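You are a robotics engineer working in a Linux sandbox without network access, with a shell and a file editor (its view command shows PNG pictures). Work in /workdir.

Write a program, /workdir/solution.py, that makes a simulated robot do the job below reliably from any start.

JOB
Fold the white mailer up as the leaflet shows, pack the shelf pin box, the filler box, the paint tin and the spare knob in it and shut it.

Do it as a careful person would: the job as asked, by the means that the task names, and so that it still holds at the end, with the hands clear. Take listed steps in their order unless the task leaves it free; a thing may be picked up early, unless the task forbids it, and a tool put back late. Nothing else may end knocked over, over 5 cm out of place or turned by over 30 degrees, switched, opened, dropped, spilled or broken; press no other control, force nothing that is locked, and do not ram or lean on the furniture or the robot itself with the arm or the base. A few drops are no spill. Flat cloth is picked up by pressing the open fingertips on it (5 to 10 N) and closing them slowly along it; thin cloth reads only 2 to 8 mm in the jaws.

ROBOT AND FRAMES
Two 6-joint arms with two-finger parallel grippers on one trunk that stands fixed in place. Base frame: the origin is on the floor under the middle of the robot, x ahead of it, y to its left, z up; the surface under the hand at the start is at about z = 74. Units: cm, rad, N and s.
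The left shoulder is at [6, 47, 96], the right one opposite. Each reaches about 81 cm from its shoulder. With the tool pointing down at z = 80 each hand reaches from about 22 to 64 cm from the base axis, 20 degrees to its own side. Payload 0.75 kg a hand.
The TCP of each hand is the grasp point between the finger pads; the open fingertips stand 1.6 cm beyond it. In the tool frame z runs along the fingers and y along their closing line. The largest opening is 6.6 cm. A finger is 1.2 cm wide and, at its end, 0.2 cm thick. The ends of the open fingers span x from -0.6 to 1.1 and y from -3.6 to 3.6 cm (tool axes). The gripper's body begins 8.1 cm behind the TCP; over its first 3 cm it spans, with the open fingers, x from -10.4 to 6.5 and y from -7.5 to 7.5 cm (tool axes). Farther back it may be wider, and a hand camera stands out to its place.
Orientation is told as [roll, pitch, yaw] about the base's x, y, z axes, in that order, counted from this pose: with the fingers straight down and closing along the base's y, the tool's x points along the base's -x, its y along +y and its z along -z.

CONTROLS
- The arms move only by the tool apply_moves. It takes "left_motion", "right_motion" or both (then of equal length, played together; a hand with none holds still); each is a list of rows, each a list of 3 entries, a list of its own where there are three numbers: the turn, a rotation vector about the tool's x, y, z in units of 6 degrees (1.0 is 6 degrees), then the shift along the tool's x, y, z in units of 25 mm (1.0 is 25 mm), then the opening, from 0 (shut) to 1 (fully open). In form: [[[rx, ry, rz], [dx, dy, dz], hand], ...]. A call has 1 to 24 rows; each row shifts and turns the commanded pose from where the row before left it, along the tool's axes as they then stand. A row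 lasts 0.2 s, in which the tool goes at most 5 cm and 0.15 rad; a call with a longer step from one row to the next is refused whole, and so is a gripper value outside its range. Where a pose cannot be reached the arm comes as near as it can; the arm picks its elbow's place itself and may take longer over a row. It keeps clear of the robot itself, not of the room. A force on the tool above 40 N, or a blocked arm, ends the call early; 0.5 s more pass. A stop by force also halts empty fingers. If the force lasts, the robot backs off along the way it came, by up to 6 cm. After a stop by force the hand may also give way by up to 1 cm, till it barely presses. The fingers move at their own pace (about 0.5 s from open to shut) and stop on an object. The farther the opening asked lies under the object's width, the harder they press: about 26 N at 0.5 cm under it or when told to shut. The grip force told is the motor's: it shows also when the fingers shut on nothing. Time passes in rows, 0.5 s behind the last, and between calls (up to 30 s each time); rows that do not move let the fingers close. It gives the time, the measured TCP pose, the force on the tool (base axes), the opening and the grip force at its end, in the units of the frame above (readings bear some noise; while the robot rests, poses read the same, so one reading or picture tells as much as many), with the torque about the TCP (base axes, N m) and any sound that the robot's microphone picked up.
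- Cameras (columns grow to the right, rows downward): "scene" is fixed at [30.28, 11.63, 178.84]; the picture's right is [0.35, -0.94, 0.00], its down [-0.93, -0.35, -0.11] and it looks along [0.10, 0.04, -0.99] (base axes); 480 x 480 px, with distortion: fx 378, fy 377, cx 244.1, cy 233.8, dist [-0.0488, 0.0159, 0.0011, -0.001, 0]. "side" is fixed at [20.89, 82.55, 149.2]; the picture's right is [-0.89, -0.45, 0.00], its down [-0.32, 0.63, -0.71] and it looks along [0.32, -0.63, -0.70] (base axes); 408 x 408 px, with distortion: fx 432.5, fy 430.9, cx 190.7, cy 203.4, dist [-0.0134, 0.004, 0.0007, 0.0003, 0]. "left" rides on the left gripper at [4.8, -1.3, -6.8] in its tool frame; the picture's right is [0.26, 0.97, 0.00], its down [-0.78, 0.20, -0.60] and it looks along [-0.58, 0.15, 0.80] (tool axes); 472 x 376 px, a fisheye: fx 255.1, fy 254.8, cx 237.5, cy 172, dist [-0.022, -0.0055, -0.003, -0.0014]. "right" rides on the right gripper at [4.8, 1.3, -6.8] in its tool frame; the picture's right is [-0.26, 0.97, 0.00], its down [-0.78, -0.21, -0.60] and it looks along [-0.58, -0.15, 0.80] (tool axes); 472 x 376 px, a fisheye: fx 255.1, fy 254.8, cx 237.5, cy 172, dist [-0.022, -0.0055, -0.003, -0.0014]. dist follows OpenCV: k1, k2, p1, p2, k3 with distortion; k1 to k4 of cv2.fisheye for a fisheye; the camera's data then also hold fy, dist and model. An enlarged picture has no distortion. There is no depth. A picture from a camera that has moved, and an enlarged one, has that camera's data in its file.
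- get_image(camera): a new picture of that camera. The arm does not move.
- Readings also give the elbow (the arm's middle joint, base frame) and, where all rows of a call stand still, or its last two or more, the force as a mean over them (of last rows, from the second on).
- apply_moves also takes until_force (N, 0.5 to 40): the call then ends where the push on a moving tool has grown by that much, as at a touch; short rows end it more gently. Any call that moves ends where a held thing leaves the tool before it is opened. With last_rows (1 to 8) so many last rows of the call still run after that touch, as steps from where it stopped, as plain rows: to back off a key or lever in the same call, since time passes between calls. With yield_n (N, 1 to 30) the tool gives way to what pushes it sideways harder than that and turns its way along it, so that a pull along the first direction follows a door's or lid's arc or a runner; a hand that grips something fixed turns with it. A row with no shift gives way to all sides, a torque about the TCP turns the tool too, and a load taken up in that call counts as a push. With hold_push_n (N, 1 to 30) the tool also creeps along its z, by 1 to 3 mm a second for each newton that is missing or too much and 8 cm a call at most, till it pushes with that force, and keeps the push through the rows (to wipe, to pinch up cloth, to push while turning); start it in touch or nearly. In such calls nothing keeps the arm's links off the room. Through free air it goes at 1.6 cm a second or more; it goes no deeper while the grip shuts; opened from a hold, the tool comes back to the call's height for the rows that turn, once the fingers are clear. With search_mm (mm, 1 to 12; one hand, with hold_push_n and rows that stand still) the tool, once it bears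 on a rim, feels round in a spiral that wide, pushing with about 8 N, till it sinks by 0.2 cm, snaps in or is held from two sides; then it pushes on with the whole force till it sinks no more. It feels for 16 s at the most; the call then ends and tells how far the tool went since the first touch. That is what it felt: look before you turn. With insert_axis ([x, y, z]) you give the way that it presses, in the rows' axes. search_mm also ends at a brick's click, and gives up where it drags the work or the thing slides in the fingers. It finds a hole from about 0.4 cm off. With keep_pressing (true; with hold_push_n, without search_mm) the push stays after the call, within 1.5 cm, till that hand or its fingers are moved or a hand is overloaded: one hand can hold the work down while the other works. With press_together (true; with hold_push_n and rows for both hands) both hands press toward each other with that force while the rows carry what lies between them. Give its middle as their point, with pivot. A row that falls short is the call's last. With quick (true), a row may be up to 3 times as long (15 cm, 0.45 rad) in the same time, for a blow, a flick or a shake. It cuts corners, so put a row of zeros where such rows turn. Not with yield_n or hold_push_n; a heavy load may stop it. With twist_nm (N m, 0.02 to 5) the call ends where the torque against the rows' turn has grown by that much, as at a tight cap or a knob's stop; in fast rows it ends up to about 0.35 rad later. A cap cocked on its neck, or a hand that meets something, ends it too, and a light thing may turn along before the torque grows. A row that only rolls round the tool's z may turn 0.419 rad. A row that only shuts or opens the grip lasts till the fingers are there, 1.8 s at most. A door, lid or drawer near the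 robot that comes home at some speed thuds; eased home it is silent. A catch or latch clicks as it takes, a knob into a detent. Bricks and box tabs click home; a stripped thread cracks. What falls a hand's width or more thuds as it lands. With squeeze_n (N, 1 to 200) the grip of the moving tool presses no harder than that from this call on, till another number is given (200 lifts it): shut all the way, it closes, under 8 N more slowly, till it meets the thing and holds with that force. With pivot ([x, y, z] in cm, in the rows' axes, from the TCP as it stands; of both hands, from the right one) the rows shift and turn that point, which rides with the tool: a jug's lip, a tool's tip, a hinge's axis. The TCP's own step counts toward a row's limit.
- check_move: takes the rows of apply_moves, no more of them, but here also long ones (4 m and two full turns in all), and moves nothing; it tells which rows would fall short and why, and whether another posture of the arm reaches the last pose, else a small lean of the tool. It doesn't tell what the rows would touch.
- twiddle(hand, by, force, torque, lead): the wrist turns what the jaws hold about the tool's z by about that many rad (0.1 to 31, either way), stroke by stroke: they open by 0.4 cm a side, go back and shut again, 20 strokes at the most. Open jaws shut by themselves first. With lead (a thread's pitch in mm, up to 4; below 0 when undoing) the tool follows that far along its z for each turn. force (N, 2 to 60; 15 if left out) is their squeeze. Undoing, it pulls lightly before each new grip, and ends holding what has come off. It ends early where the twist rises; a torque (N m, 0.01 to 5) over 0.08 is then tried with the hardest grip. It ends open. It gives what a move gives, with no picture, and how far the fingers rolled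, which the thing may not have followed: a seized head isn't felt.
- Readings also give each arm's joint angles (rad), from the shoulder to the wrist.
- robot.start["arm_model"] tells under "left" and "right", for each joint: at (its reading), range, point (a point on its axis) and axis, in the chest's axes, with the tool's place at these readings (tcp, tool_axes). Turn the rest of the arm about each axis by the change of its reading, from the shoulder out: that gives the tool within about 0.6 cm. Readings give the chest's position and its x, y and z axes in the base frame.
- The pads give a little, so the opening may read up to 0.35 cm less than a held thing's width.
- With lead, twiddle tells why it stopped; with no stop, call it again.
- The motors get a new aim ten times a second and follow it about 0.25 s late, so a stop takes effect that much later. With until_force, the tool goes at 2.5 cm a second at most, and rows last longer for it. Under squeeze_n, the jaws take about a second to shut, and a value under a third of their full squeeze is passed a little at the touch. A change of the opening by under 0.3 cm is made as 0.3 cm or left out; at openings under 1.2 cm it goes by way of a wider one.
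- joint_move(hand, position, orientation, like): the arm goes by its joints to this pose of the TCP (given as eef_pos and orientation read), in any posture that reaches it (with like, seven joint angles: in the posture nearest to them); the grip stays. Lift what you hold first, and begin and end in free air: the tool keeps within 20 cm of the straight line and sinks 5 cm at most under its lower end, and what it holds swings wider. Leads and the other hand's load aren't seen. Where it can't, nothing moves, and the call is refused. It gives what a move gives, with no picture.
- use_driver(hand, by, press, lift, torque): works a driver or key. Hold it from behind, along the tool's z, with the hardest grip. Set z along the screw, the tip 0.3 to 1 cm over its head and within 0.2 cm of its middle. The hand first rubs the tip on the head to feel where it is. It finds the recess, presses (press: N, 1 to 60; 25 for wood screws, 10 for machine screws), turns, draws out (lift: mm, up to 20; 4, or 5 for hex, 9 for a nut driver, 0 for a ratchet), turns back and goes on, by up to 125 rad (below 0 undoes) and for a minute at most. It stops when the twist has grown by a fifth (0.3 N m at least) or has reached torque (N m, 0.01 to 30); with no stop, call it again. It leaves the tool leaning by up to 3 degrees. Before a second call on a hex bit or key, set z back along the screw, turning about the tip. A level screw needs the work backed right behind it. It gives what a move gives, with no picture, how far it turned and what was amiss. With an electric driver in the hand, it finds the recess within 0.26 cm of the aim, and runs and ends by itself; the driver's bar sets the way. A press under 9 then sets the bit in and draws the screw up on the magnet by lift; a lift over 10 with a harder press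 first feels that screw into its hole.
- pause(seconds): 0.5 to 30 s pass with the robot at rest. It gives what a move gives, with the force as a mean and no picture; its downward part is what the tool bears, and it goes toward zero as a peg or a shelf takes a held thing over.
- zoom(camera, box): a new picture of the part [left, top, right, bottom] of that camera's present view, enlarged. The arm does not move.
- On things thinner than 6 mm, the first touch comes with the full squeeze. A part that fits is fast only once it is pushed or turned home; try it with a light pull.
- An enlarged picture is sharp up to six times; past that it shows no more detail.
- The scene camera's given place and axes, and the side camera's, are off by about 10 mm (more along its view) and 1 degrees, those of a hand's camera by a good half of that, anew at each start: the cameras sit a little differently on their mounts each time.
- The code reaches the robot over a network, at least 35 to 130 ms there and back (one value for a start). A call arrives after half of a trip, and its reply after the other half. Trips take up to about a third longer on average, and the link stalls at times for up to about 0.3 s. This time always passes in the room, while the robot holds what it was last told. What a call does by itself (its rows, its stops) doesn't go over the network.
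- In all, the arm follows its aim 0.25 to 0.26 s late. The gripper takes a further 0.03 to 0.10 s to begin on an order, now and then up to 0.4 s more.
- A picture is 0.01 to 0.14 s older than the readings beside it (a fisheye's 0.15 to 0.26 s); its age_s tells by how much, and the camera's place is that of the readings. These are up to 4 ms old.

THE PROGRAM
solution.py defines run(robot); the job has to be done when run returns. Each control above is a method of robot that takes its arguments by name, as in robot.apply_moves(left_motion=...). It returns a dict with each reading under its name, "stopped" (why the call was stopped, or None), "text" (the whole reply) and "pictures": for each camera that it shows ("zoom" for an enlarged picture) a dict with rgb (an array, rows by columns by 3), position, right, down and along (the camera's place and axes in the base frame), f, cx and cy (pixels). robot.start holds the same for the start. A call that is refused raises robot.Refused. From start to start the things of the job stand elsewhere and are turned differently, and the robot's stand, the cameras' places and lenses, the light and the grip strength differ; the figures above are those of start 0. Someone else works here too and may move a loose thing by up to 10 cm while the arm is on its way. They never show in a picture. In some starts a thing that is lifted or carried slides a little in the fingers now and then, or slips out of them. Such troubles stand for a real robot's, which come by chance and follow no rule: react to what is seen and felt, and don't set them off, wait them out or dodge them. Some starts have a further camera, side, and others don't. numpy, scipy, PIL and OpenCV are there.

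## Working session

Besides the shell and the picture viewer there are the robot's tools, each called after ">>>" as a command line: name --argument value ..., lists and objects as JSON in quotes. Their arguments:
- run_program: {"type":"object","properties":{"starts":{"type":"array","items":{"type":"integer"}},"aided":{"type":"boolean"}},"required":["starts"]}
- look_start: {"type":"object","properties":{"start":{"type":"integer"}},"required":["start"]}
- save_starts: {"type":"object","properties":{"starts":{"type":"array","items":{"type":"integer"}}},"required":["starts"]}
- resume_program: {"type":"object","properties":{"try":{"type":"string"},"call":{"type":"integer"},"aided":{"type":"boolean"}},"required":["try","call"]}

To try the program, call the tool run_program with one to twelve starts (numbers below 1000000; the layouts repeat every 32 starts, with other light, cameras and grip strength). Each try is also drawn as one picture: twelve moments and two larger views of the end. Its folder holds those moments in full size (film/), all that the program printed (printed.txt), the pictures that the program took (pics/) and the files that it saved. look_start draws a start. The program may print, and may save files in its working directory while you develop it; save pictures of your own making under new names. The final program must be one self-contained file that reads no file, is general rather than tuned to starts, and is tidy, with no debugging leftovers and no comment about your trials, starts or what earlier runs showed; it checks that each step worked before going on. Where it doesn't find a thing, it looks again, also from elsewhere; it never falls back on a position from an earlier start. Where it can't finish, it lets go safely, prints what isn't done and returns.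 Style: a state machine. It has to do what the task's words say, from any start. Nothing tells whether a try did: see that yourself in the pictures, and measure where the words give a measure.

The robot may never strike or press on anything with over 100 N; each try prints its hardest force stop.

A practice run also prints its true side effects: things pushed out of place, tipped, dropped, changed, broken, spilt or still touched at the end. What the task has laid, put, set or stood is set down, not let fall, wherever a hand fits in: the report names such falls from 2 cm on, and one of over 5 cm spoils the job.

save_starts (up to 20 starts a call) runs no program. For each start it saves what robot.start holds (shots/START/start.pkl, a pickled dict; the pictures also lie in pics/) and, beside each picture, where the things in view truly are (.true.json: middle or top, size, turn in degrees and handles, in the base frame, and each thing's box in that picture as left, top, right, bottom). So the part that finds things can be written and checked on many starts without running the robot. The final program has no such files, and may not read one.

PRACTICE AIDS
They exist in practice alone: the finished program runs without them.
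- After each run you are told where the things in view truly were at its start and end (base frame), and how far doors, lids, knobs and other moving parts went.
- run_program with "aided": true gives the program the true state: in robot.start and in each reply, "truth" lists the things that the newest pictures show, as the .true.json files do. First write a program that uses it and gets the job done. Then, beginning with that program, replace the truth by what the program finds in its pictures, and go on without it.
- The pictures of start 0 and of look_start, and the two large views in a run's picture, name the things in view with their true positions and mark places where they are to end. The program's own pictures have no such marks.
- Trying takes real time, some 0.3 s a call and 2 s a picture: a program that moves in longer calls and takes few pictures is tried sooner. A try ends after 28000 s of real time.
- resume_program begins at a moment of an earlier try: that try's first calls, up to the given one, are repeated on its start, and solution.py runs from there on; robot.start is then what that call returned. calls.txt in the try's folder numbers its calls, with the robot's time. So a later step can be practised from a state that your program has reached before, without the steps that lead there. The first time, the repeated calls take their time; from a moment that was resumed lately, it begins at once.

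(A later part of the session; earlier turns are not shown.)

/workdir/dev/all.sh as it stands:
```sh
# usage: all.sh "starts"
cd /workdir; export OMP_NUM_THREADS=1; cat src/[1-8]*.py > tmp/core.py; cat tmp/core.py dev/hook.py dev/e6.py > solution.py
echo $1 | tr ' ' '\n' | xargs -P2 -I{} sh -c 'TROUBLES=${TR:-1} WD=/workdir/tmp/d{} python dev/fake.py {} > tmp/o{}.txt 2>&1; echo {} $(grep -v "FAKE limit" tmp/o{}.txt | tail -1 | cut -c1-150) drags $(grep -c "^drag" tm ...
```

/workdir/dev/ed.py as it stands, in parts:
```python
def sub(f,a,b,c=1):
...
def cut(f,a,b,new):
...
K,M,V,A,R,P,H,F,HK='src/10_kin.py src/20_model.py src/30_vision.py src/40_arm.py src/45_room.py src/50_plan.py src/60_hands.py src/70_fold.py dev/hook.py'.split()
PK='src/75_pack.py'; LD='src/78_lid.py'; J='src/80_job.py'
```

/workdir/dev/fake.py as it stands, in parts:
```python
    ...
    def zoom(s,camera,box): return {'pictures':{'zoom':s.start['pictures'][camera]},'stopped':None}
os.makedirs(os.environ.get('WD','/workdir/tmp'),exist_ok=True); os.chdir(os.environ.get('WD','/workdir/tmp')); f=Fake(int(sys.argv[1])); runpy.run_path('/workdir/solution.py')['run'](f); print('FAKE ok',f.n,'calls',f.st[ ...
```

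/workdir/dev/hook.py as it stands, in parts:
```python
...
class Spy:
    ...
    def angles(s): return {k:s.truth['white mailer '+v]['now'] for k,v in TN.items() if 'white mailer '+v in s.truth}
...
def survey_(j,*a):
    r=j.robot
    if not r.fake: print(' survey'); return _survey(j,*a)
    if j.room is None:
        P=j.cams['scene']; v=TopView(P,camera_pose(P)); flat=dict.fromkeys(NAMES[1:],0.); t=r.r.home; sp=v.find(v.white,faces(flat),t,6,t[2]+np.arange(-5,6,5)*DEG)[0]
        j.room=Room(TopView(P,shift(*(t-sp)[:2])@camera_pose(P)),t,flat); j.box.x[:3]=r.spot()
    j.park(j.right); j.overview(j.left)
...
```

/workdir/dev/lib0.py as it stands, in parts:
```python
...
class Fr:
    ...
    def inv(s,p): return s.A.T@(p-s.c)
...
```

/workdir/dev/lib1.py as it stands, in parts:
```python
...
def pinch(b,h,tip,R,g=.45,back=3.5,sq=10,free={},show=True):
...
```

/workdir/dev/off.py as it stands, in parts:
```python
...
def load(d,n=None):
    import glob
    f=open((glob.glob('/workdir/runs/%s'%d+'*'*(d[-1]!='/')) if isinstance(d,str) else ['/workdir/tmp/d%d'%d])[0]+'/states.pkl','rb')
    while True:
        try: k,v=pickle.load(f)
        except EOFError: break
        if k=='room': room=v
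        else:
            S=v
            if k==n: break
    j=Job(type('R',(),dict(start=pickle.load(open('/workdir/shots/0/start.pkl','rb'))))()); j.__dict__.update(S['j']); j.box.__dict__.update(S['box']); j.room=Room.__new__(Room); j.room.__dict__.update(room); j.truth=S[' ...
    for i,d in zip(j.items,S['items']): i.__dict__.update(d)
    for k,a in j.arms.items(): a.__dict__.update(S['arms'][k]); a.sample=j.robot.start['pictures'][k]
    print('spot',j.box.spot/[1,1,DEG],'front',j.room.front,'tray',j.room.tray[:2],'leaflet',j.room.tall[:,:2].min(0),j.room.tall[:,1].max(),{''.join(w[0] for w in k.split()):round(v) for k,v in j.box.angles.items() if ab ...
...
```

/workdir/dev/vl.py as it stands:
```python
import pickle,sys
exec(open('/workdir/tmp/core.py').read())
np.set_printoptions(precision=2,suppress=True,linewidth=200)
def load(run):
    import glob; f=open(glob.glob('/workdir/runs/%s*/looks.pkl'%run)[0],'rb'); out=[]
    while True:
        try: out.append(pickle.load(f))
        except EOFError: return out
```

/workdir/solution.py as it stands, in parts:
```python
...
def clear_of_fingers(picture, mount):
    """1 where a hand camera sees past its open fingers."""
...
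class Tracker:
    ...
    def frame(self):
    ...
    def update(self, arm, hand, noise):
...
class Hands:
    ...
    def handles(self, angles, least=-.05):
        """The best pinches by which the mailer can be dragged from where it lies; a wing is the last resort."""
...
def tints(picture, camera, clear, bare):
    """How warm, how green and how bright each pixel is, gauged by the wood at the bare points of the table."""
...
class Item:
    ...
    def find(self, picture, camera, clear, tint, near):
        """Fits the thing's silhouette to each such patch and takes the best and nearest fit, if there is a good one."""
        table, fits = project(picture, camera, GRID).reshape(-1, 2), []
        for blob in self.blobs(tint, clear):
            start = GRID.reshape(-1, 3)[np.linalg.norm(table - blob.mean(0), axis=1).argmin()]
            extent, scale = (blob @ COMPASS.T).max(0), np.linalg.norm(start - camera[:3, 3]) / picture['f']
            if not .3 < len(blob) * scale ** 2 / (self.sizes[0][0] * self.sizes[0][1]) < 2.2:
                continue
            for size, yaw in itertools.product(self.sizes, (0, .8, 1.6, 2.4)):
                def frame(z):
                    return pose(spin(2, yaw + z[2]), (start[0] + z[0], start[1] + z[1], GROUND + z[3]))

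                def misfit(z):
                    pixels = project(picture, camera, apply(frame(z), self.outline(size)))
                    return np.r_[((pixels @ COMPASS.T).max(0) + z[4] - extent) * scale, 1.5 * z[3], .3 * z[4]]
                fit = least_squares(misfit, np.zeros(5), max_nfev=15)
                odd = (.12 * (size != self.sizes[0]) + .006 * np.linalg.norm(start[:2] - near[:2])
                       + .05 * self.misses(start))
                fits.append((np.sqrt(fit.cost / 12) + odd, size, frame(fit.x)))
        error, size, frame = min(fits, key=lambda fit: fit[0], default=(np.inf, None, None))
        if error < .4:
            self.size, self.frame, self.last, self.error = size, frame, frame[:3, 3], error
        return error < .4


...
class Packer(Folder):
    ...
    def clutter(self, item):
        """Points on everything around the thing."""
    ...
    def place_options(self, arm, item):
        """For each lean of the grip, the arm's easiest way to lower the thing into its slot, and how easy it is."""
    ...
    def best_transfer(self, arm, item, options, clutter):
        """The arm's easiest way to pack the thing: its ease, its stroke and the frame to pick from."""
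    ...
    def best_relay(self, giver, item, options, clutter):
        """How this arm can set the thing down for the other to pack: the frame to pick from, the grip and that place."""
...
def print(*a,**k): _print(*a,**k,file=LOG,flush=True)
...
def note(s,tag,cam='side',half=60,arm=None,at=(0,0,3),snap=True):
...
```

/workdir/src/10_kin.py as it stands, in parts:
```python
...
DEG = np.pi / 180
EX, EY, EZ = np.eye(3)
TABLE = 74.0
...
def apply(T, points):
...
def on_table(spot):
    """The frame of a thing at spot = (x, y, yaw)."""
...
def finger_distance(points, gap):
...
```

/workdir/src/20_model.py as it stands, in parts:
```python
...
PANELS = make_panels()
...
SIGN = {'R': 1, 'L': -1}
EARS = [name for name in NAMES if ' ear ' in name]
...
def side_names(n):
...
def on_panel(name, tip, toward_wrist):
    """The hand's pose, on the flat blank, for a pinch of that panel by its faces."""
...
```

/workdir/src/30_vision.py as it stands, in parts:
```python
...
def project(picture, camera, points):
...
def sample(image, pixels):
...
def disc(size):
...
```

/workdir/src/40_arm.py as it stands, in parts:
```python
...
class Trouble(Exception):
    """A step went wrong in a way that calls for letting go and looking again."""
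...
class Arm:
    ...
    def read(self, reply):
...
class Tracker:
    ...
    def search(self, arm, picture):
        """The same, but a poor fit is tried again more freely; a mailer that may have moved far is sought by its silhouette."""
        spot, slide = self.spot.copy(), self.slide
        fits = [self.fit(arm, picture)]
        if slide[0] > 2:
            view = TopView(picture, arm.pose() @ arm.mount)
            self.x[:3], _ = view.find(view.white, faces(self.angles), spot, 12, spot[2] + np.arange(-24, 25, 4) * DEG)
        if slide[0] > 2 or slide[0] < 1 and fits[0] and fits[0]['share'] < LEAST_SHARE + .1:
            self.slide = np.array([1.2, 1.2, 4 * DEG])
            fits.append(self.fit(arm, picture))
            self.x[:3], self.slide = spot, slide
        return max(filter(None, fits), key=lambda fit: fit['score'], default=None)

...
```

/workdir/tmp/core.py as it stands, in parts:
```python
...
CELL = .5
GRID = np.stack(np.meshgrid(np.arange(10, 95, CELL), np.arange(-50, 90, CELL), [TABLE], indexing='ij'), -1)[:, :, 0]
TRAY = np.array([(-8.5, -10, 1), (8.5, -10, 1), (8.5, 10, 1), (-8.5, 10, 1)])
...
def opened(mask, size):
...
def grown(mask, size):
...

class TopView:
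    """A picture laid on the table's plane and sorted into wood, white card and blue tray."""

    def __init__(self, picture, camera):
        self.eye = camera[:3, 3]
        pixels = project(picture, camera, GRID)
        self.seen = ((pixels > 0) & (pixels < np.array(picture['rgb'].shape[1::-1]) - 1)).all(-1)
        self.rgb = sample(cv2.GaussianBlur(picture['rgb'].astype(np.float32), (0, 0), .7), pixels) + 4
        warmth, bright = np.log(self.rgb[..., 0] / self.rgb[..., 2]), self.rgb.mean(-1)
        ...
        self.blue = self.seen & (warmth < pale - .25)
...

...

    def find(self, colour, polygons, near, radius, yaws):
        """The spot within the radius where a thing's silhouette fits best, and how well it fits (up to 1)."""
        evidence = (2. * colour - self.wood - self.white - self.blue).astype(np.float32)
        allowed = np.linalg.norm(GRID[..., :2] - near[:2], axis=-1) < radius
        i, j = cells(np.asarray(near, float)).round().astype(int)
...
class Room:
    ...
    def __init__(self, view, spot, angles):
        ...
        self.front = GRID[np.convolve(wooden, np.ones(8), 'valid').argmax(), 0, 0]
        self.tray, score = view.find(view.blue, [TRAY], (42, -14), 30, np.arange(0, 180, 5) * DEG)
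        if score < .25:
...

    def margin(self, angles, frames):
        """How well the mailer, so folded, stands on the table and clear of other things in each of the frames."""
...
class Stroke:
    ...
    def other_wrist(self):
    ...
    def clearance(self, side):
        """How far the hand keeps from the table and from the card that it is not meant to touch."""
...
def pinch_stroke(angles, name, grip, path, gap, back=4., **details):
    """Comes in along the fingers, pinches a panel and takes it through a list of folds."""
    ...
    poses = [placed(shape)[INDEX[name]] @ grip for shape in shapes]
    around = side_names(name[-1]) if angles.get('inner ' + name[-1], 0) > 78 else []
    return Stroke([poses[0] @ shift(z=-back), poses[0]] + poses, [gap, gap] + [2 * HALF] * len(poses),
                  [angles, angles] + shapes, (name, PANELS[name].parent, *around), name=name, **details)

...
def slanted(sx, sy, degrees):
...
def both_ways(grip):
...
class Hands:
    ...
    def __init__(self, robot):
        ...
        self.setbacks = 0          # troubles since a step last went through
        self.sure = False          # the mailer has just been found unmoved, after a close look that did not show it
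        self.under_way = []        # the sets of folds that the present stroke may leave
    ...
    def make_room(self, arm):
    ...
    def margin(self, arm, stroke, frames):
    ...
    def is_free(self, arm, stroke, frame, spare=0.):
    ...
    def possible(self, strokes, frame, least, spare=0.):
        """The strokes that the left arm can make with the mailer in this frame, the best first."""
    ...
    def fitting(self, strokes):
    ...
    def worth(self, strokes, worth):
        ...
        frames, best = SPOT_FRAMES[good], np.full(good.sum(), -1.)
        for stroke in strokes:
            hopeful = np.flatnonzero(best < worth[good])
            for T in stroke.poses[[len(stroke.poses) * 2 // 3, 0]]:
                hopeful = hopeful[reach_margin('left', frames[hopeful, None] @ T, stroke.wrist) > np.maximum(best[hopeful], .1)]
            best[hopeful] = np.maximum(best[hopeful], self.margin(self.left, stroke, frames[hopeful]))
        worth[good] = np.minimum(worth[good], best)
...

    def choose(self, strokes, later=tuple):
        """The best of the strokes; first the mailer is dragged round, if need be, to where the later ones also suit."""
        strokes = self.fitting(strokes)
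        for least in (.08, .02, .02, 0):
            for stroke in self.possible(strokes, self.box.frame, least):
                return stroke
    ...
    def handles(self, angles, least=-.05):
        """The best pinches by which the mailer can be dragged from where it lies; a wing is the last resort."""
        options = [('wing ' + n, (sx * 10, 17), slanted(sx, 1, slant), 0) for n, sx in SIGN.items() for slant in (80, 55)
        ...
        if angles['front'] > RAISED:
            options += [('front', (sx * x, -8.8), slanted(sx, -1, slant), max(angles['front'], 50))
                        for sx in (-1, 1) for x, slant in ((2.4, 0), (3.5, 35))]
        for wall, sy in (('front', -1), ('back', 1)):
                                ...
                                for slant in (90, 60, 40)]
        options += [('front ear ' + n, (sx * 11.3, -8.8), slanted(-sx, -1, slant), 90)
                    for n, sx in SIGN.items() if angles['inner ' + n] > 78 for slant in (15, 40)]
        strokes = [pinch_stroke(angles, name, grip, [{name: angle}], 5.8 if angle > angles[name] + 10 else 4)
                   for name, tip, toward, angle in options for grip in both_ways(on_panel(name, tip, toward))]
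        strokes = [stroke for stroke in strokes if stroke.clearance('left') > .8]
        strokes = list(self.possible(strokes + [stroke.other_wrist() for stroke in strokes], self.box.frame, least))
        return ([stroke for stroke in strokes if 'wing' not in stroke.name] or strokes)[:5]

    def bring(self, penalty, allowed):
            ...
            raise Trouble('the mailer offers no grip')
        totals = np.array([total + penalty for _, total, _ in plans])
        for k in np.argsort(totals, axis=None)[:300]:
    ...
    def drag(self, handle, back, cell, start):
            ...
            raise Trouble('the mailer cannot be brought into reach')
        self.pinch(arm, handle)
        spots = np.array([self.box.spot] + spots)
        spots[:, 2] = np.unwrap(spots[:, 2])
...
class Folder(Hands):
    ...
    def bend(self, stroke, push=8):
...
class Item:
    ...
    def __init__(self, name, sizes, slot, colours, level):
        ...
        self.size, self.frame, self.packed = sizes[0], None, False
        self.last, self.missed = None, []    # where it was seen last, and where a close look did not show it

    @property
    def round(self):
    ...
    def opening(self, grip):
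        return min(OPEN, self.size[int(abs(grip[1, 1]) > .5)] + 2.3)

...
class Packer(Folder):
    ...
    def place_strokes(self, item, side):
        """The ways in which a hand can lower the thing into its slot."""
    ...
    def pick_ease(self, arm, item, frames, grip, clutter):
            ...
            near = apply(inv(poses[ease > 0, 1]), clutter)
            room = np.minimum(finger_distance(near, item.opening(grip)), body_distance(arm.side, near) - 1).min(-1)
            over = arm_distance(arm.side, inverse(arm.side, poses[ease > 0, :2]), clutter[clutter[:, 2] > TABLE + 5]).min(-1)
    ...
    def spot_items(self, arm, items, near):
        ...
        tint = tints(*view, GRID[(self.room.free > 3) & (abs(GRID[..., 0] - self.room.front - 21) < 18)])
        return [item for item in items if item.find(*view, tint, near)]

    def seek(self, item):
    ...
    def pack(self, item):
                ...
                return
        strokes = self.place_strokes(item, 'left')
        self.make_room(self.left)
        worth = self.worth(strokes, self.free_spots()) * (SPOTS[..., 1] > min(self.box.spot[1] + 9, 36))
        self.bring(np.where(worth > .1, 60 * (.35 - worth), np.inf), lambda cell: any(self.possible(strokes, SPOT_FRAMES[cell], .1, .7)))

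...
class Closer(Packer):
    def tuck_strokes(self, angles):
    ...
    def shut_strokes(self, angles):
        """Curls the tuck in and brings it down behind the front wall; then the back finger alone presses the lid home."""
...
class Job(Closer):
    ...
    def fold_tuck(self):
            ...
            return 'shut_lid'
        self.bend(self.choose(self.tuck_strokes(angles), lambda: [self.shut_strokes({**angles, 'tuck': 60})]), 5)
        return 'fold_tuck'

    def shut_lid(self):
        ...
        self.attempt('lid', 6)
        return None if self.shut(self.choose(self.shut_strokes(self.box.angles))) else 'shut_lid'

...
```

```bash
cd /workdir; cat dev/ed.py; cat dev/e6.py; grep -n "\.find(" src/*.py dev/hook.py dev/off.py dev/fake.py; cat > tmp/e.py <<'E'
exec(open('/workdir/dev/ed.py').read())
sub(R,"""        pixels = project(picture, camera, GRID)
        self.seen = ((pixels > 0)""","""        self.pixels = pixels = project(picture, camera, GRID)
        self.seen = ((pixels > 0)""")
sub(R,'''    def find(self, colour, polygons, near, radius, yaws):
        """The spot within the radius where a thing's silhouette fits best, and how well it fits (up to 1)."""
        evidence = (2. * colour - self.wood - self.white - self.blue).astype(np.float32)
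''','''    def only(self, colour):
        """Evidence for a thing of this colour: 1 where it shows, -1 where another does."""
        return (2. * colour - self.wood - self.white - self.blue).astype(np.float32)

    def find(self, evidence, polygons, near, radius, yaws):
        """The spot within the radius where a thing's silhouette fits best, and how well it fits (up to 1)."""
''')
cut(R,"        self.tray, score = view.find(view.blue","    def margin(self, angles, frames)",'''        tray, score = view.find(view.only(view.blue), [TRAY], (42, -14), 30, np.arange(0, 180, 5) * DEG)
        if score < .25:
            raise Trouble('the tray is not in sight')
        tall = opened(view.white & ~mailer & ~grown(under_tray(tray), 5) & (GRID[..., 0] > self.front + 3), 3)
        self.taken = opened(cv2.morphologyEx(tall.astype(np.uint8), cv2.MORPH_CLOSE, disc(9)), 9)
        rim = np.unique((GRID[self.taken & grown(~self.taken, 3)] / 3).round(), axis=0) * [3, 3, 0]
        self.tall = np.vstack([rim + (TABLE + z) * EZ for z in range(0, 30, 4)])
        self.place_tray(tray)

    def place_tray(self, spot):
        self.tray, low = spot, under_tray(spot)
        self.free, self.free_above = (cv2.distanceTransform((~taken).astype(np.uint8), cv2.DIST_L2, 3) * CELL
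                                      for taken in (low | self.taken, self.taken))
        self.points = np.vstack([self.tall, GRID[::4, ::4][low[::4, ::4]] + 2.6 * EZ])

''')
sub(R,'''class TopView:''','''def under_tray(spot):
    return (abs(apply(inv(on_table(spot)), GRID)) < 1.05 * TRAY.max(0)).all(-1)


class TopView:''')
sub(H,"view.find(view.white,","view.find(view.only(view.white),")
sub(A,"view.find(view.white,","view.find(view.only(view.white),")
sub(HK,"v.find(v.white,","v.find(v.only(v.white),")
sub(PK,'''        return [item for item in items if item.find(*view, tint, near)]
''','''        self.spot_tray(*view, tint[0])
        return [item for item in items if item.find(*view, tint, near)]

    def spot_tray(self, picture, camera, clear, warm):
        view, was = TopView(picture, camera), self.room.tray
        evidence = view.seen * sample(clear * (warm < -.3) - clear * (warm > .3), view.pixels)
        spot, score = view.find(evidence, [TRAY], was, 14, was[2] + np.arange(-30, 31, 3) * DEG)
        if score > .52:
            self.room.place_tray(spot)
''')
sub(PK,'''        self.last, self.missed = None, []    # where it was seen last, and where a close look did not show it
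''','''        self.last, self.missed = None, []    # where it was seen last, and where a close look did not show it
        self.slack = 0.                      # how much of the room round the fingers is given up to get at it
''')
sub(PK,"self.size[int(abs(grip[1, 1]) > .5)] + 2.3)","self.size[int(abs(grip[1, 1]) > .5)] + 2.3 - min(self.slack, .9))")
sub(PK,"room = np.minimum(finger_distance(near, item.opening(grip)), body","room = np.minimum(finger_distance(near, item.opening(grip)) + item.slack / 4, body")
sub(PK,'''        strokes = self.place_strokes(item, 'left')
        self.make_room(self.left)
''','''        strokes = self.place_strokes(item, 'left')
        item.slack += .3
        self.make_room(self.left)
''')
sub(H,'''    around = side_names(name[-1]) if angles.get('inner ' + name[-1], 0) > 78 else []
''','''    closed = name in EARS and angles['inner ' + name[-1]] > 78
    touch = (name, *side_names(name[-1]), 'back ear ' + name[-1]) if closed else (name, PANELS[name].parent)
''')
sub(H,"[angles, angles] + shapes, (name, PANELS[name].parent, *around), name=name","[angles, angles] + shapes, touch, name=name")
sub(H,'''        options += [('front ear ' + n, (sx * 11.3, -8.8), slanted(-sx, -1, slant), 90)
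                    for n, sx in SIGN.items() if angles['inner ' + n] > 78 for slant in (15, 40)]''','''        options += [('front ear ' + n, (sx * x, -8.9), slanted(-sx, -1, slant), 90)
                    for n, sx in SIGN.items() if angles['inner ' + n] > 78 for x, slant in ((12, 15), (12.35, 28), (13.1, 40))]''')
sub(H,"        totals = np.array([total + penalty for _, total, _ in plans])","        totals = np.array([total + penalty + 40 * self.fumbles[handle.name] for handle, total, _ in plans])")
sub(H,'''        self.pinch(arm, handle)
        spots =''','''        self.fumbles[handle.name] += 1
        self.pinch(arm, handle)
        self.fumbles[handle.name] = 0
        spots =''')
sub(H,'''        self.sure = False          # the''','''        self.fumbles = collections.Counter()    # pinches for dragging that failed, by panel
        self.sure = False          # the''')
E
python tmp/e.py; grep -n "def clear_of_fingers" -A12 src/30_vision.py
```

```text
def sub(f,a,b,c=1):
    f='/workdir/'+f; s=open(f).read(); assert a in s,(f,a); open(f,'w').write(s.replace(a,b,c))
def cut(f,a,b,new):
    f='/workdir/'+f; s=open(f).read(); i=s.index(a); j=s.index(b,i) if b else len(s); open(f,'w').write(s[:i]+new+s[j:])
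K,M,V,A,R,P,H,F,HK='src/10_kin.py src/20_model.py src/30_vision.py src/40_arm.py src/45_room.py src/50_plan.py src/60_hands.py src/70_fold.py dev/hook.py'.split()
PK='src/75_pack.py'; LD='src/78_lid.py'; J='src/80_job.py'
def run(robot):
    j=begin(robot,Job)
    try: j.run()
    except SystemExit: pass
    j.note('end'); print('END t=%.0f cpu=%.0f wall=%.0f'%(j.robot.t,time.process_time(),time.time()-T0))
src/40_arm.py:267:            self.x[:3], _ = view.find(view.white, faces(self.angles), spot, 12, spot[2] + np.arange(-24, 25, 4) * DEG)
src/45_room.py:72:        self.tray, score = view.find(view.blue, [TRAY], (42, -14), 30, np.arange(0, 180, 5) * DEG)
src/60_hands.py:180:        spot, score = view.find(view.white, faces(box.angles), near, radius, yaws)
src/75_pack.py:212:        return [item for item in items if item.find(*view, tint, near)]
dev/hook.py:135:        P=j.cams['scene']; v=TopView(P,camera_pose(P)); flat=dict.fromkeys(NAMES[1:],0.); t=r.r.home; sp=v.find(v.white,faces(flat),t,6,t[2]+np.arange(-5,6,5)*DEG)[0]
120:def clear_of_fingers(picture, mount):
121-    """1 where a hand camera sees past its open fingers."""
122-    clear = np.zeros(picture['rgb'].shape[:2], np.float32)
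123-    cv2.circle(clear, (int(picture['cx']), int(picture['cy'])), int(picture['f']), 1, -1)
124-    clear[:5] = clear[-5:] = clear[:, :5] = clear[:, -5:] = 0
125-    for finger in np.split(finger_corners(OPEN), 2):
126-        finger = np.vstack([finger, finger[2:] - 1.5 * EZ, finger[2] * [1, .55, 1]])
127-        cv2.fillConvexPoly(clear, cv2.convexHull(project(picture, mount, finger).astype(np.int32)), 0)
128-    return cv2.erode(clear, disc(15))
129-
130-
131-# ---------------------------------------------------------------- the mailer in a picture
132-
```

```bash
cd /workdir; cat > tmp/e.py <<'E'
exec(open('/workdir/dev/ed.py').read())
sub(PK,'''        item.slack += .3
''','''        item.frame, item.slack = None if item.slack else item.frame, item.slack + .3
''')
sub(HK,"j.room.__dict__.update(room)\n","j.room.__dict__.update(room); j.room.taken=j.room.free_above==0\n")
sub('dev/off.py',"j.room.__dict__.update(room);","j.room.__dict__.update(room); j.room.taken=j.room.free_above==0;")
E
python tmp/e.py; cat > dev/final.py <<'E'
import glob,re,subprocess
s=''.join(open(f).read() for f in sorted(glob.glob('/workdir/src/[1-8]*.py')))
s=''.join(l for l in s.splitlines(True) if not re.match(r"\s*(self\.note\(|print\('    miss)",l))
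a="self.size, self.frame, self.last, self.error = size, frame, frame[:3, 3], error"; assert a in s
s=s.replace(a,"self.size, self.frame, self.last = size, frame, frame[:3, 3]")
compile(s,'solution.py','exec'); open('/workdir/solution.py','w').write(s); open('/workdir/tmp/final.py','w').write(s)
print(len(s.splitlines()),'lines; longest',max(map(len,s.splitlines())),'; note' ,s.count('.note('))
E
python dev/final.py; python -m pyflakes solution.py; cat dev/all.sh; sh dev/all.sh "20 27 0 5"; cat > dev/j5.py <<'E'
exec(open('/workdir/dev/off.py').read())
j=load('065_start20/',466); r=pickle.load(open('/workdir/runs/065_start20/items.pkl','rb')); P,C=r['picture'],r['camera']; clear=clear_of_fingers(P,r['mount'])
tint=tints(P,C,clear,GRID[(j.room.free > 3) & (abs(GRID[..., 0] - j.room.front - 21) < 18)]); t=time.time(); j.spot_tray(P,C,clear,tint[0]); print(j.room.tray/[1,1,DEG],time.time()-t)
item=j.items[2]; cl=j.clutter(item); print(j.best_transfer(j.left,item,j.place_options(j.left,item),cl)[0], j.best_relay(j.right,item,j.place_options(j.left,item),cl) is not None)
j=load('065_start27/',679); print([(h.name,h.wrist) for h in j.handles(j.box.angles)])
E
OMP_NUM_THREADS=1 python dev/j5.py
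```

```text
2500 lines; longest 157 ; note 0
# usage: all.sh "starts"
cd /workdir; export OMP_NUM_THREADS=1; cat src/[1-8]*.py > tmp/core.py; cat tmp/core.py dev/hook.py dev/e6.py > solution.py
echo $1 | tr ' ' '\n' | xargs -P2 -I{} sh -c 'TROUBLES=${TR:-1} WD=/workdir/tmp/d{} python dev/fake.py {} > tmp/o{}.txt 2>&1; echo {} $(grep -v "FAKE limit" tmp/o{}.txt | tail -1 | cut -c1-150) drags $(grep -c "^drag" tmp/d{}/log.txt) $(grep -h "Troub\|   at\|END" tmp/d{}/log.txt | sed "s/Trouble while//" | awk "!s[\$0]++" | cut -c1-110)'
27 FAKE ok 456 calls 624.0000000000049 drags 8 END t=624 cpu=25 wall=25
20 FAKE ok 460 calls 629.2000000000061 drags 7 END t=629 cpu=28 wall=28
0 FAKE ok 438 calls 592.9999999999978 drags 8 END t=593 cpu=26 wall=26
5 FAKE ok 441 calls 612.8000000000023 drags 8 END t=613 cpu=26 wall=26
spot [ 40.99   8.72 -87.33] front 26.5 tray [ 44.  -11.5] leaflet [72. 12.] 90.0 {}
[44.  -9.5 98. ] 0.10614871978759766
-1.0397118616539442 True
spot [ 46.46  24.2  139.98] front 22.0 tray [38.  -3.5] leaflet [57. 12.] 57.0 {'l': -1, 't': 60, 'wR': 93, 'wL': 92}
[('front ear R', 1), ('front ear R', -1)]
python3.13: No module named pyflakes
```

```bash
cd /workdir; cat > dev/j5.py <<'E'
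exec(open('/workdir/dev/off.py').read())
j=load('065_start27/',679); A=j.box.angles
S=j.fitting(j.shut_strokes(A)); print([(round(float(j.margin(j.left,s,j.box.frame)),2),j.is_free(j.left,s,j.box.frame)) for s in S])
for x,sl in ((2.4,0),(3.5,35),(3,45),(2.5,50),(4,30),(3,55)):
    print(x,sl,[round(float(pinch_stroke(A,'front',g,[{'front':89.5}],4).clearance('left')),1) for g in both_ways(on_panel('front',(x,-8.8),slanted(1,-1,sl)))],[round(float(pinch_stroke(A,'front',g,[{'front':89.5}],4).clearance('left')),1) for g in both_ways(on_panel('front',(x,-9.5),slanted(1,-1,sl)))])
E
OMP_NUM_THREADS=1 python dev/j5.py; grep -h -A1 "STATE shut_lid" runs/06[3-5]_start*/log.txt | grep stroke | awk '{print $NF}' | sort | tr '\n' ' '
```

```text
spot [ 46.46  24.2  139.98] front 22.0 tray [38.  -3.5] leaflet [57. 12.] 57.0 {'l': -1, 't': 60, 'wR': 93, 'wL': 92}
[(-1.0, True), (0.35, np.False_), (-1.0, np.False_), (0.07, np.False_), (-1.0, True), (0.32, np.False_), (-1.0, True), (-1.0, np.False_), (-1.0, np.False_), (-1.0, np.False_), (-1.0, True), (-1.0, np.False_)]
2.4 0 [-0.6, -0.6] [-0.9, -0.9]
3.5 35 [0.1, -0.4] [0.3, -0.6]
3 45 [-0.1, 0.2] [0.5, 0.5]
2.5 50 [-0.5, 0.4] [0.2, 0.5]
4 30 [0.0, -0.9] [-0.1, -0.9]
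3 55 [-0.7, -0.3] [-0.3, 0.3]
m0.33 m0.34 m0.34 m0.34 m0.35 m0.35 m0.36 m0.36 m0.36 m0.36 m0.37 m0.37 m0.38 m0.38 m0.39 m0.39 m0.40 m0.40 m0.42 m0.44 m0.45 m0.46 m0.48 m0.49 
```

```bash
cd /workdir; cat > tmp/e.py <<'E'
exec(open('/workdir/dev/ed.py').read())
sub(H,'''    def choose(self, strokes, later=tuple):''','''    def choose(self, strokes, later=tuple, modest=False):''')
sub(H,'''        for least in (.08, .02, .02, 0):
            for stroke in self.possible(strokes, self.box.frame, least):''','''        for least, spare in [(.08, 0), (.02, -.5), (.02, -.5), (0, -1)][modest:]:
            for stroke in self.possible(strokes, self.box.frame, least, spare):''')
sub(H,'''            options += [('front', (sx * x, -8.8), slanted(sx, -1, slant), max(angles['front'], 50))
                        for sx in (-1, 1) for x, slant in ((2.4, 0), (3.5, 35))]''','''            ways = [(3, -9.5, 45)] if angles['tuck'] > 40 else [(2.4, -8.8, 0), (3.5, -8.8, 35)]
            options += [('front', (sx * x, y), slanted(sx, -1, slant), max(angles['front'], 50)) for sx in (-1, 1) for x, y, slant in ways]''')
sub(H,'''        strokes = [stroke for stroke in strokes if stroke.clearance('left') > .8]
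        strokes = list(self.possible(strokes + [stroke.other_wrist() for stroke in strokes], self.box.frame, least))
        return ([stroke for stroke in strokes if 'wing' not in stroke.name] or strokes)[:5]''','''        for stroke in strokes:
            stroke.ease = stroke.clearance('left')
        strokes = [way for stroke in strokes if stroke.ease > .8 - .5 * (angles['tuck'] > 40) for way in (stroke, stroke.other_wrist())]
        strokes = list(self.possible(strokes, self.box.frame, least))
        return ([stroke for stroke in strokes if 'wing' not in stroke.name and stroke.ease > .8] or strokes)[:5]''')
sub(H,"from where it lies; a wing is the last resort.","from where it lies; a wing or a tight fit is the last resort.")
sub(J,'''        self.bend(self.choose(self.tuck_strokes(angles), lambda: [self.shut_strokes({**angles, 'tuck': 60})]), 5)
''','''        shuts = self.shut_strokes({**angles, 'tuck': 60})
        self.choose(shuts, lambda: [self.tuck_strokes(angles)])    # a folded tuck leaves little room to drag the mailer by
        self.bend(self.choose(self.tuck_strokes(angles), lambda: [shuts], modest=True), 5)
''')
sub(J,"self.choose(self.shut_strokes(self.box.angles)))","self.choose(self.shut_strokes(self.box.angles), modest=True))")
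E
python tmp/e.py; sh dev/all.sh "$(seq 0 31)"
```

```text
0 FAKE ok 438 calls 592.7999999999978 drags 8 END t=593 cpu=26 wall=26
1 FAKE ok 451 calls 612.8000000000023 drags 9 END t=613 cpu=27 wall=27
2 FAKE ok 472 calls 617.6000000000034 drags 8 END t=618 cpu=30 wall=31
3 FAKE ok 495 calls 668.2000000000149 drags 9 END t=668 cpu=31 wall=31
4 FAKE ok 438 calls 605.8000000000008 drags 7 END t=606 cpu=24 wall=23
5 FAKE ok 444 calls 617.6000000000034 drags 8 END t=618 cpu=24 wall=25
6 FAKE ok 456 calls 621.4000000000043 drags 8 END t=621 cpu=26 wall=26
7 FAKE ok 457 calls 618.2000000000036 drags 9 END t=618 cpu=26 wall=26
8 FAKE ok 492 calls 662.4000000000136 drags 10 END t=662 cpu=31 wall=31
9 FAKE ok 493 calls 684.8000000000187 drags 9 END t=685 cpu=31 wall=31
11 FAKE ok 461 calls 627.6000000000057 drags 7 END t=628 cpu=27 wall=27
10 FAKE ok 487 calls 648.4000000000104 drags 10 END t=648 cpu=30 wall=30
13 FAKE ok 440 calls 620.000000000004 drags 8 END t=620 cpu=26 wall=26
12 FAKE ok 469 calls 629.000000000006 drags 7 END t=629 cpu=28 wall=29
14 FAKE ok 455 calls 613.0000000000024 drags 8 END t=613 cpu=26 wall=26
15 FAKE ok 475 calls 655.8000000000121 drags 10 END t=656 cpu=30 wall=30
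16 FAKE ok 453 calls 620.200000000004 drags 6 END t=620 cpu=22 wall=21
17 FAKE ok 483 calls 651.8000000000112 drags 9 END t=652 cpu=26 wall=26
18 FAKE ok 462 calls 636.8000000000078 drags 11 END t=637 cpu=30 wall=30
19 FAKE ok 440 calls 605.4000000000007 drags 7 END t=605 cpu=27 wall=27
20 FAKE ok 460 calls 629.4000000000061 drags 7 END t=629 cpu=29 wall=29
21 FAKE ok 426 calls 588.9999999999969 drags 5 END t=589 cpu=24 wall=24
22 FAKE ok 444 calls 613.2000000000024 drags 7 END t=613 cpu=28 wall=29
23 FAKE ok 458 calls 627.8000000000058 drags 8 END t=628 cpu=29 wall=30
24 FAKE ok 462 calls 617.8000000000035 drags 7 END t=618 cpu=29 wall=32
25 FAKE ok 476 calls 625.8000000000053 drags 9 END t=626 cpu=31 wall=32
26 FAKE ok 444 calls 606.0000000000008 drags 7 END t=606 cpu=30 wall=35
27 FAKE ok 452 calls 614.2000000000027 drags 8 END t=614 cpu=29 wall=37
29 FAKE ok 461 calls 617.0000000000033 drags 5 END t=617 cpu=29 wall=31
28 FAKE ok 458 calls 614.6000000000028 drags 10 END t=615 cpu=32 wall=37
30 FAKE ok 461 calls 607.8000000000012 drags 7 END t=608 cpu=30 wall=33
31 FAKE ok 471 calls 644.2000000000095 drags 8 END t=644 cpu=31 wall=33
```

```bash
cd /workdir; python dev/final.py
```

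```text
2504 lines; longest 157 ; note 0
```

>>> run_program --starts '[32,33,34,35,36,37,38,39,40,41,52,59]'

```text
start 32: the program ran to its end; ended at 1379 s after 718 calls; force stops 2, the hardest at 44 N; side effects: none; picture: runs/066_start32/film.png
truly, at the start (base frame, cm): white mailer middle [49.4, 24.3, 74.1], turned 16.0 degrees; shelf pin box middle [41.0, -12.2, 75.4], turned 175.0 degrees; white mailer inside top [49.3, 24.7, 74.3], turned 16.0 degrees; filler box middle [33.5, -10.2, 75.3], turned -102.0 degrees; paint tin middle [42.5, -2.8, 75.5], turned 171.0 degrees; spare knob middle [35.2, -1.1, 75.5], turned 171.0 degrees; white mailer left wall top middle [35.0, 20.2, 74.1], turned to 0.0 degrees (shut 90.0, open 0.0); white mailer left outer wall middle [38.1, 21.1, 74.1], turned to -0.0 degrees (shut 90.0, open 0.0); white mailer left inner wall middle [31.9, 19.3, 74.1], turned to 0.0 degrees (shut 90.0, open 0.0); white mailer left back ear middle [36.7, 29.2, 74.1], turned to 0.0 degrees (shut 90.0, open 0.0); white mailer left front ear middle [41.2, 13.5, 74.1], turned to -0.0 degrees (shut 90.0, open 0.0); white mailer back wall middle [47.1, 32.3, 74.1], turned to -0.0 degrees (shut 90.0, open 0.0); shallow blue tray middle [38.1, -6.9, 74.7], turned 171.0 degrees; white mailer left lid wing middle [35.4, 37.5, 74.1], turned to 0.0 degrees (shut 90.0, open 0.0); white mailer front wall middle [51.7, 16.3, 74.1], turned to 0.0 degrees (shut 90.0, open 0.0); white mailer lid middle [44.9, 40.1, 74.1], turned to -0.0 degrees (shut 90.0, open 0.0)
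truly, at the end (base frame, cm): white mailer middle [46.4, 22.9, 74.1], turned -39.0 degrees; shelf pin box middle [49.5, 21.2, 75.3], turned 50.0 degrees; white mailer inside top [46.6, 23.2, 74.3], turned -39.0 degrees; filler box middle [43.0, 26.3, 75.2], turned 52.0 degrees; paint tin middle [47.2, 26.5, 75.4], turned -145.0 degrees; spare knob middle [44.9, 22.3, 75.4], turned -37.0 degrees; white mailer left wall top middle [39.8, 28.2, 79.9], turned to 94.0 degrees (shut 90.0, open 0.0); white mailer left back ear middle [41.7, 30.5, 76.9], turned to 89.5 degrees (shut 90.0, open 0.0); white mailer left outer wall middle [39.5, 28.5, 77.1], turned to 89.5 degrees (shut 90.0, open 0.0); white mailer left lid wing middle [40.6, 27.6, 77.6], turned to 96.4 degrees (shut 90.0, open 0.0); white mailer left inner wall middle [40.1, 28.0, 77.1], turned to 85.3 degrees (shut 90.0, open 0.0); white mailer left front ear middle [37.8, 25.9, 76.9], turned to 89.5 degrees (shut 90.0, open 0.0); white mailer lid middle [46.4, 22.9, 79.7], turned to 91.2 degrees (shut 90.0, open 0.0); white mailer back wall middle [49.7, 27.0, 77.1], turned to 91.3 degrees (shut 90.0, open 0.0); white mailer tuck flap middle [43.1, 18.9, 76.9], turned to 88.3 degrees (shut 90.0, open 0.0); white mailer front wall middle [42.9, 18.6, 77.0], turned to 89.1 degrees (shut 90.0, open 0.0)
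truly, parts that move: white mailer left wall top turns from 90 (shut) to 0 (open) degrees: 0 at the start, -0.5 to 95.1 on the way, 94 at the end; white mailer left outer wall turns from 90 (shut) to 0 (open) degrees: -0 at the start, -0 to 90.5 on the way, 89.5 at the end; white mailer left inner wall turns from 90 (shut) to 0 (open) degrees: 0 at the start, -0.3 to 104.1 on the way, 85.3 at the end; white mailer left back ear turns from 90 (shut) to 0 (open) degrees: 0 at the start, -4.4 to 155.1 on the way, 89.5 at the end; white mailer left front ear turns from 90 (shut) to 0 (open) degrees: -0 at the start, -7.3 to 157.6 on the way, 89.5 at the end; white mailer back wall turns from 90 (shut) to 0 (open) degrees: -0 at the start, -0.2 to 137.8 on the way, 91.3 at the end; white mailer left lid wing turns from 90 (shut) to 0 (open) degrees: 0 at the start, 0 to 164.8 on the way, 96.4 at the end; white mailer front wall turns from 90 (shut) to 0 (open) degrees: 0 at the start, 0 to 139 on the way, 89.1 at the end
Trouble while packing the things: stopped in row 2 (left hand): the force on the tool passed its limit at 44 N (the readings are from after the stop); the commanded pose is now the measured one
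Trouble while packing the things: stopped in row 2 (left hand): the force on the tool passed its limit at 44 N (the readings are from after the stop); the commanded pose is now the measured one
Trouble while folding the lid's wings: the mailer is not where it was expected
Trouble while folding the lid's wings: the mailer is not where it was expected
The mailer is folded, packed and shut.

start 33: the program ran to its end; ended at 1243 s after 636 calls; force stops 0; side effects: none; picture: runs/066_start33/film.png
truly, at the start (base frame, cm): white mailer middle [36.7, 27.5, 74.1], turned -70.0 degrees; shelf pin box middle [23.4, -9.1, 75.4], turned 84.0 degrees; white mailer inside top [37.0, 27.6, 74.3], turned -70.0 degrees; filler box middle [25.6, -1.7, 75.3], turned 167.0 degrees; paint tin middle [32.9, -10.9, 75.5], turned 80.0 degrees; spare knob middle [34.6, -3.6, 75.5], turned 80.0 degrees; shallow blue tray middle [28.8, -6.4, 74.7], turned 80.0 degrees; white mailer front wall middle [28.9, 24.6, 74.1], turned to 0.0 degrees (shut 90.0, open 0.0); white mailer right front ear middle [32.8, 14.5, 74.1], turned to -0.0 degrees (shut 90.0, open 0.0); white mailer right outer wall middle [40.8, 16.5, 74.1], turned to -0.0 degrees (shut 90.0, open 0.0); white mailer back wall middle [44.5, 30.4, 74.1], turned to -0.0 degrees (shut 90.0, open 0.0); white mailer left front ear middle [25.2, 34.8, 74.1], turned to -0.0 degrees (shut 90.0, open 0.0); white mailer left outer wall middle [32.6, 38.5, 74.1], turned to -0.0 degrees (shut 90.0, open 0.0); white mailer right wall top middle [41.9, 13.4, 74.1], turned to 0.0 degrees (shut 90.0, open 0.0); white mailer right inner wall middle [43.0, 10.5, 74.1], turned to 0.0 degrees (shut 90.0, open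 0.0); white mailer right back ear middle [48.1, 20.2, 74.1], turned to 0.0 degrees (shut 90.0, open 0.0)
truly, at the end (base frame, cm): white mailer middle [45.5, 14.5, 74.1], turned 139.0 degrees; white mailer inside top [45.2, 14.2, 74.3], turned 139.0 degrees; filler box middle [48.7, 11.6, 75.2], turned -131.0 degrees; paint tin middle [44.1, 12.1, 75.4], turned 61.0 degrees; spare knob middle [47.2, 14.9, 75.4], turned 65.0 degrees; white mailer right wall top middle [39.1, 20.1, 79.9], turned to 94.7 degrees (shut 90.0, open 0.0); white mailer right front ear middle [41.1, 22.4, 76.9], turned to 89.5 degrees (shut 90.0, open 0.0); white mailer right outer wall middle [38.8, 20.4, 77.1], turned to 89.6 degrees (shut 90.0, open 0.0); white mailer right lid wing middle [39.7, 19.5, 77.6], turned to 90.0 degrees (shut 90.0, open 0.0); white mailer right inner wall middle [39.4, 19.9, 77.0], turned to 84.6 degrees (shut 90.0, open 0.0); white mailer right back ear middle [37.1, 17.9, 76.9], turned to 89.5 degrees (shut 90.0, open 0.0); white mailer front wall middle [49.1, 18.6, 77.0], turned to 89.2 degrees (shut 90.0, open 0.0); white mailer tuck flap middle [48.9, 18.4, 76.9], turned to 88.2 degrees (shut 90.0, open 0.0); white mailer lid middle [45.5, 14.5, 79.7], turned to 91.3 degrees (shut 90.0, open 0.0); mailer leaflet middle [73.5, 32.7, 87.3], turned -83.0 degrees
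truly, parts that move: white mailer front wall turns from 90 (shut) to 0 (open) degrees: 0 at the start, 0 to 139.5 on the way, 89.2 at the end; white mailer right front ear turns from 90 (shut) to 0 (open) degrees: -0 at the start, -8.3 to 153.5 on the way, 89.5 at the end; white mailer right outer wall turns from 90 (shut) to 0 (open) degrees: -0 at the start, -0.1 to 90.4 on the way, 89.6 at the end; white mailer back wall turns from 90 (shut) to 0 (open) degrees: -0 at the start, -0.1 to 138.3 on the way, 91.2 at the end; white mailer left front ear turns from 90 (shut) to 0 (open) degrees: -0 at the start, -9.1 to 157.4 on the way, 89.5 at the end; white mailer left outer wall turns from 90 (shut) to 0 (open) degrees: -0 at the start, -0 to 90.5 on the way, 89.5 at the end; white mailer right wall top turns from 90 (shut) to 0 (open) degrees: 0 at the start, -0.1 to 99.3 on the way, 94.7 at the end; white mailer right inner wall turns from 90 (shut) to 0 (open) degrees: 0 at the start, 0 to 100.6 on the way, 84.6 at the end
The mailer is folded, packed and shut.

start 34: the program ran to its end; ended at 1185 s after 621 calls; force stops 0; side effects: none; picture: runs/066_start34/film.png
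truly, at the start (base frame, cm): white mailer middle [37.4, 20.1, 74.1], turned -53.0 degrees; shelf pin box middle [40.5, -18.0, 75.4], turned 145.0 degrees; white mailer inside top [37.7, 20.3, 74.3], turned -53.0 degrees; filler box middle [35.1, -12.5, 75.3], turned -132.0 degrees; paint tin middle [46.6, -10.5, 75.5], turned 141.0 degrees; spare knob middle [41.1, -5.5, 75.5], turned 141.0 degrees; shallow blue tray middle [40.7, -11.9, 74.7], turned 141.0 degrees; white mailer front wall middle [30.7, 15.1, 74.1], turned to 0.0 degrees (shut 90.0, open 0.0); white mailer back wall middle [44.0, 25.1, 74.1], turned to -0.0 degrees (shut 90.0, open 0.0); white mailer left outer wall middle [30.3, 29.5, 74.1], turned to -0.0 degrees (shut 90.0, open 0.0); white mailer right outer wall middle [44.4, 10.7, 74.1], turned to -0.0 degrees (shut 90.0, open 0.0); white mailer left front ear middle [24.3, 23.9, 74.1], turned to -0.0 degrees (shut 90.0, open 0.0); white mailer left back ear middle [37.3, 33.7, 74.1], turned to 0.0 degrees (shut 90.0, open 0.0); white mailer right front ear middle [37.4, 6.5, 74.1], turned to -0.0 degrees (shut 90.0, open 0.0); white mailer left wall top middle [28.3, 32.1, 74.1], turned to 0.0 degrees (shut 90.0, open 0.0); white mailer right back ear middle [50.4, 16.3, 74.1], turned to 0.0 degrees (shut 90.0, open 0.0)
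truly, at the end (base frame, cm): white mailer middle [45.6, 13.9, 74.1], turned 140.0 degrees; shelf pin box middle [42.2, 15.9, 75.3], turned 51.0 degrees; white mailer inside top [45.3, 13.6, 74.3], turned 140.0 degrees; filler box middle [48.1, 10.5, 75.2], turned 50.0 degrees; paint tin middle [44.0, 11.6, 75.4], turned -86.0 degrees; spare knob middle [46.8, 14.0, 75.4], turned 38.0 degrees; white mailer right wall top middle [39.0, 19.3, 79.9], turned to 94.1 degrees (shut 90.0, open 0.0); white mailer right front ear middle [41.0, 21.7, 76.9], turned to 89.5 degrees (shut 90.0, open 0.0); white mailer right outer wall middle [38.8, 19.5, 77.1], turned to 89.5 degrees (shut 90.0, open 0.0); white mailer right lid wing middle [39.6, 18.8, 77.6], turned to 90.0 degrees (shut 90.0, open 0.0); white mailer right inner wall middle [39.3, 19.1, 77.1], turned to 85.2 degrees (shut 90.0, open 0.0); white mailer right back ear middle [37.1, 17.0, 76.9], turned to 89.5 degrees (shut 90.0, open 0.0); white mailer front wall middle [49.1, 18.1, 77.0], turned to 89.1 degrees (shut 90.0, open 0.0); white mailer tuck flap middle [48.9, 17.8, 76.9], turned to 88.3 degrees (shut 90.0, open 0.0); shallow blue tray middle [40.8, -12.7, 74.7], turned 141.0 degrees; white mailer lid middle [45.6, 13.9, 79.7], turned to 91.2 degrees (shut 90.0, open 0.0)
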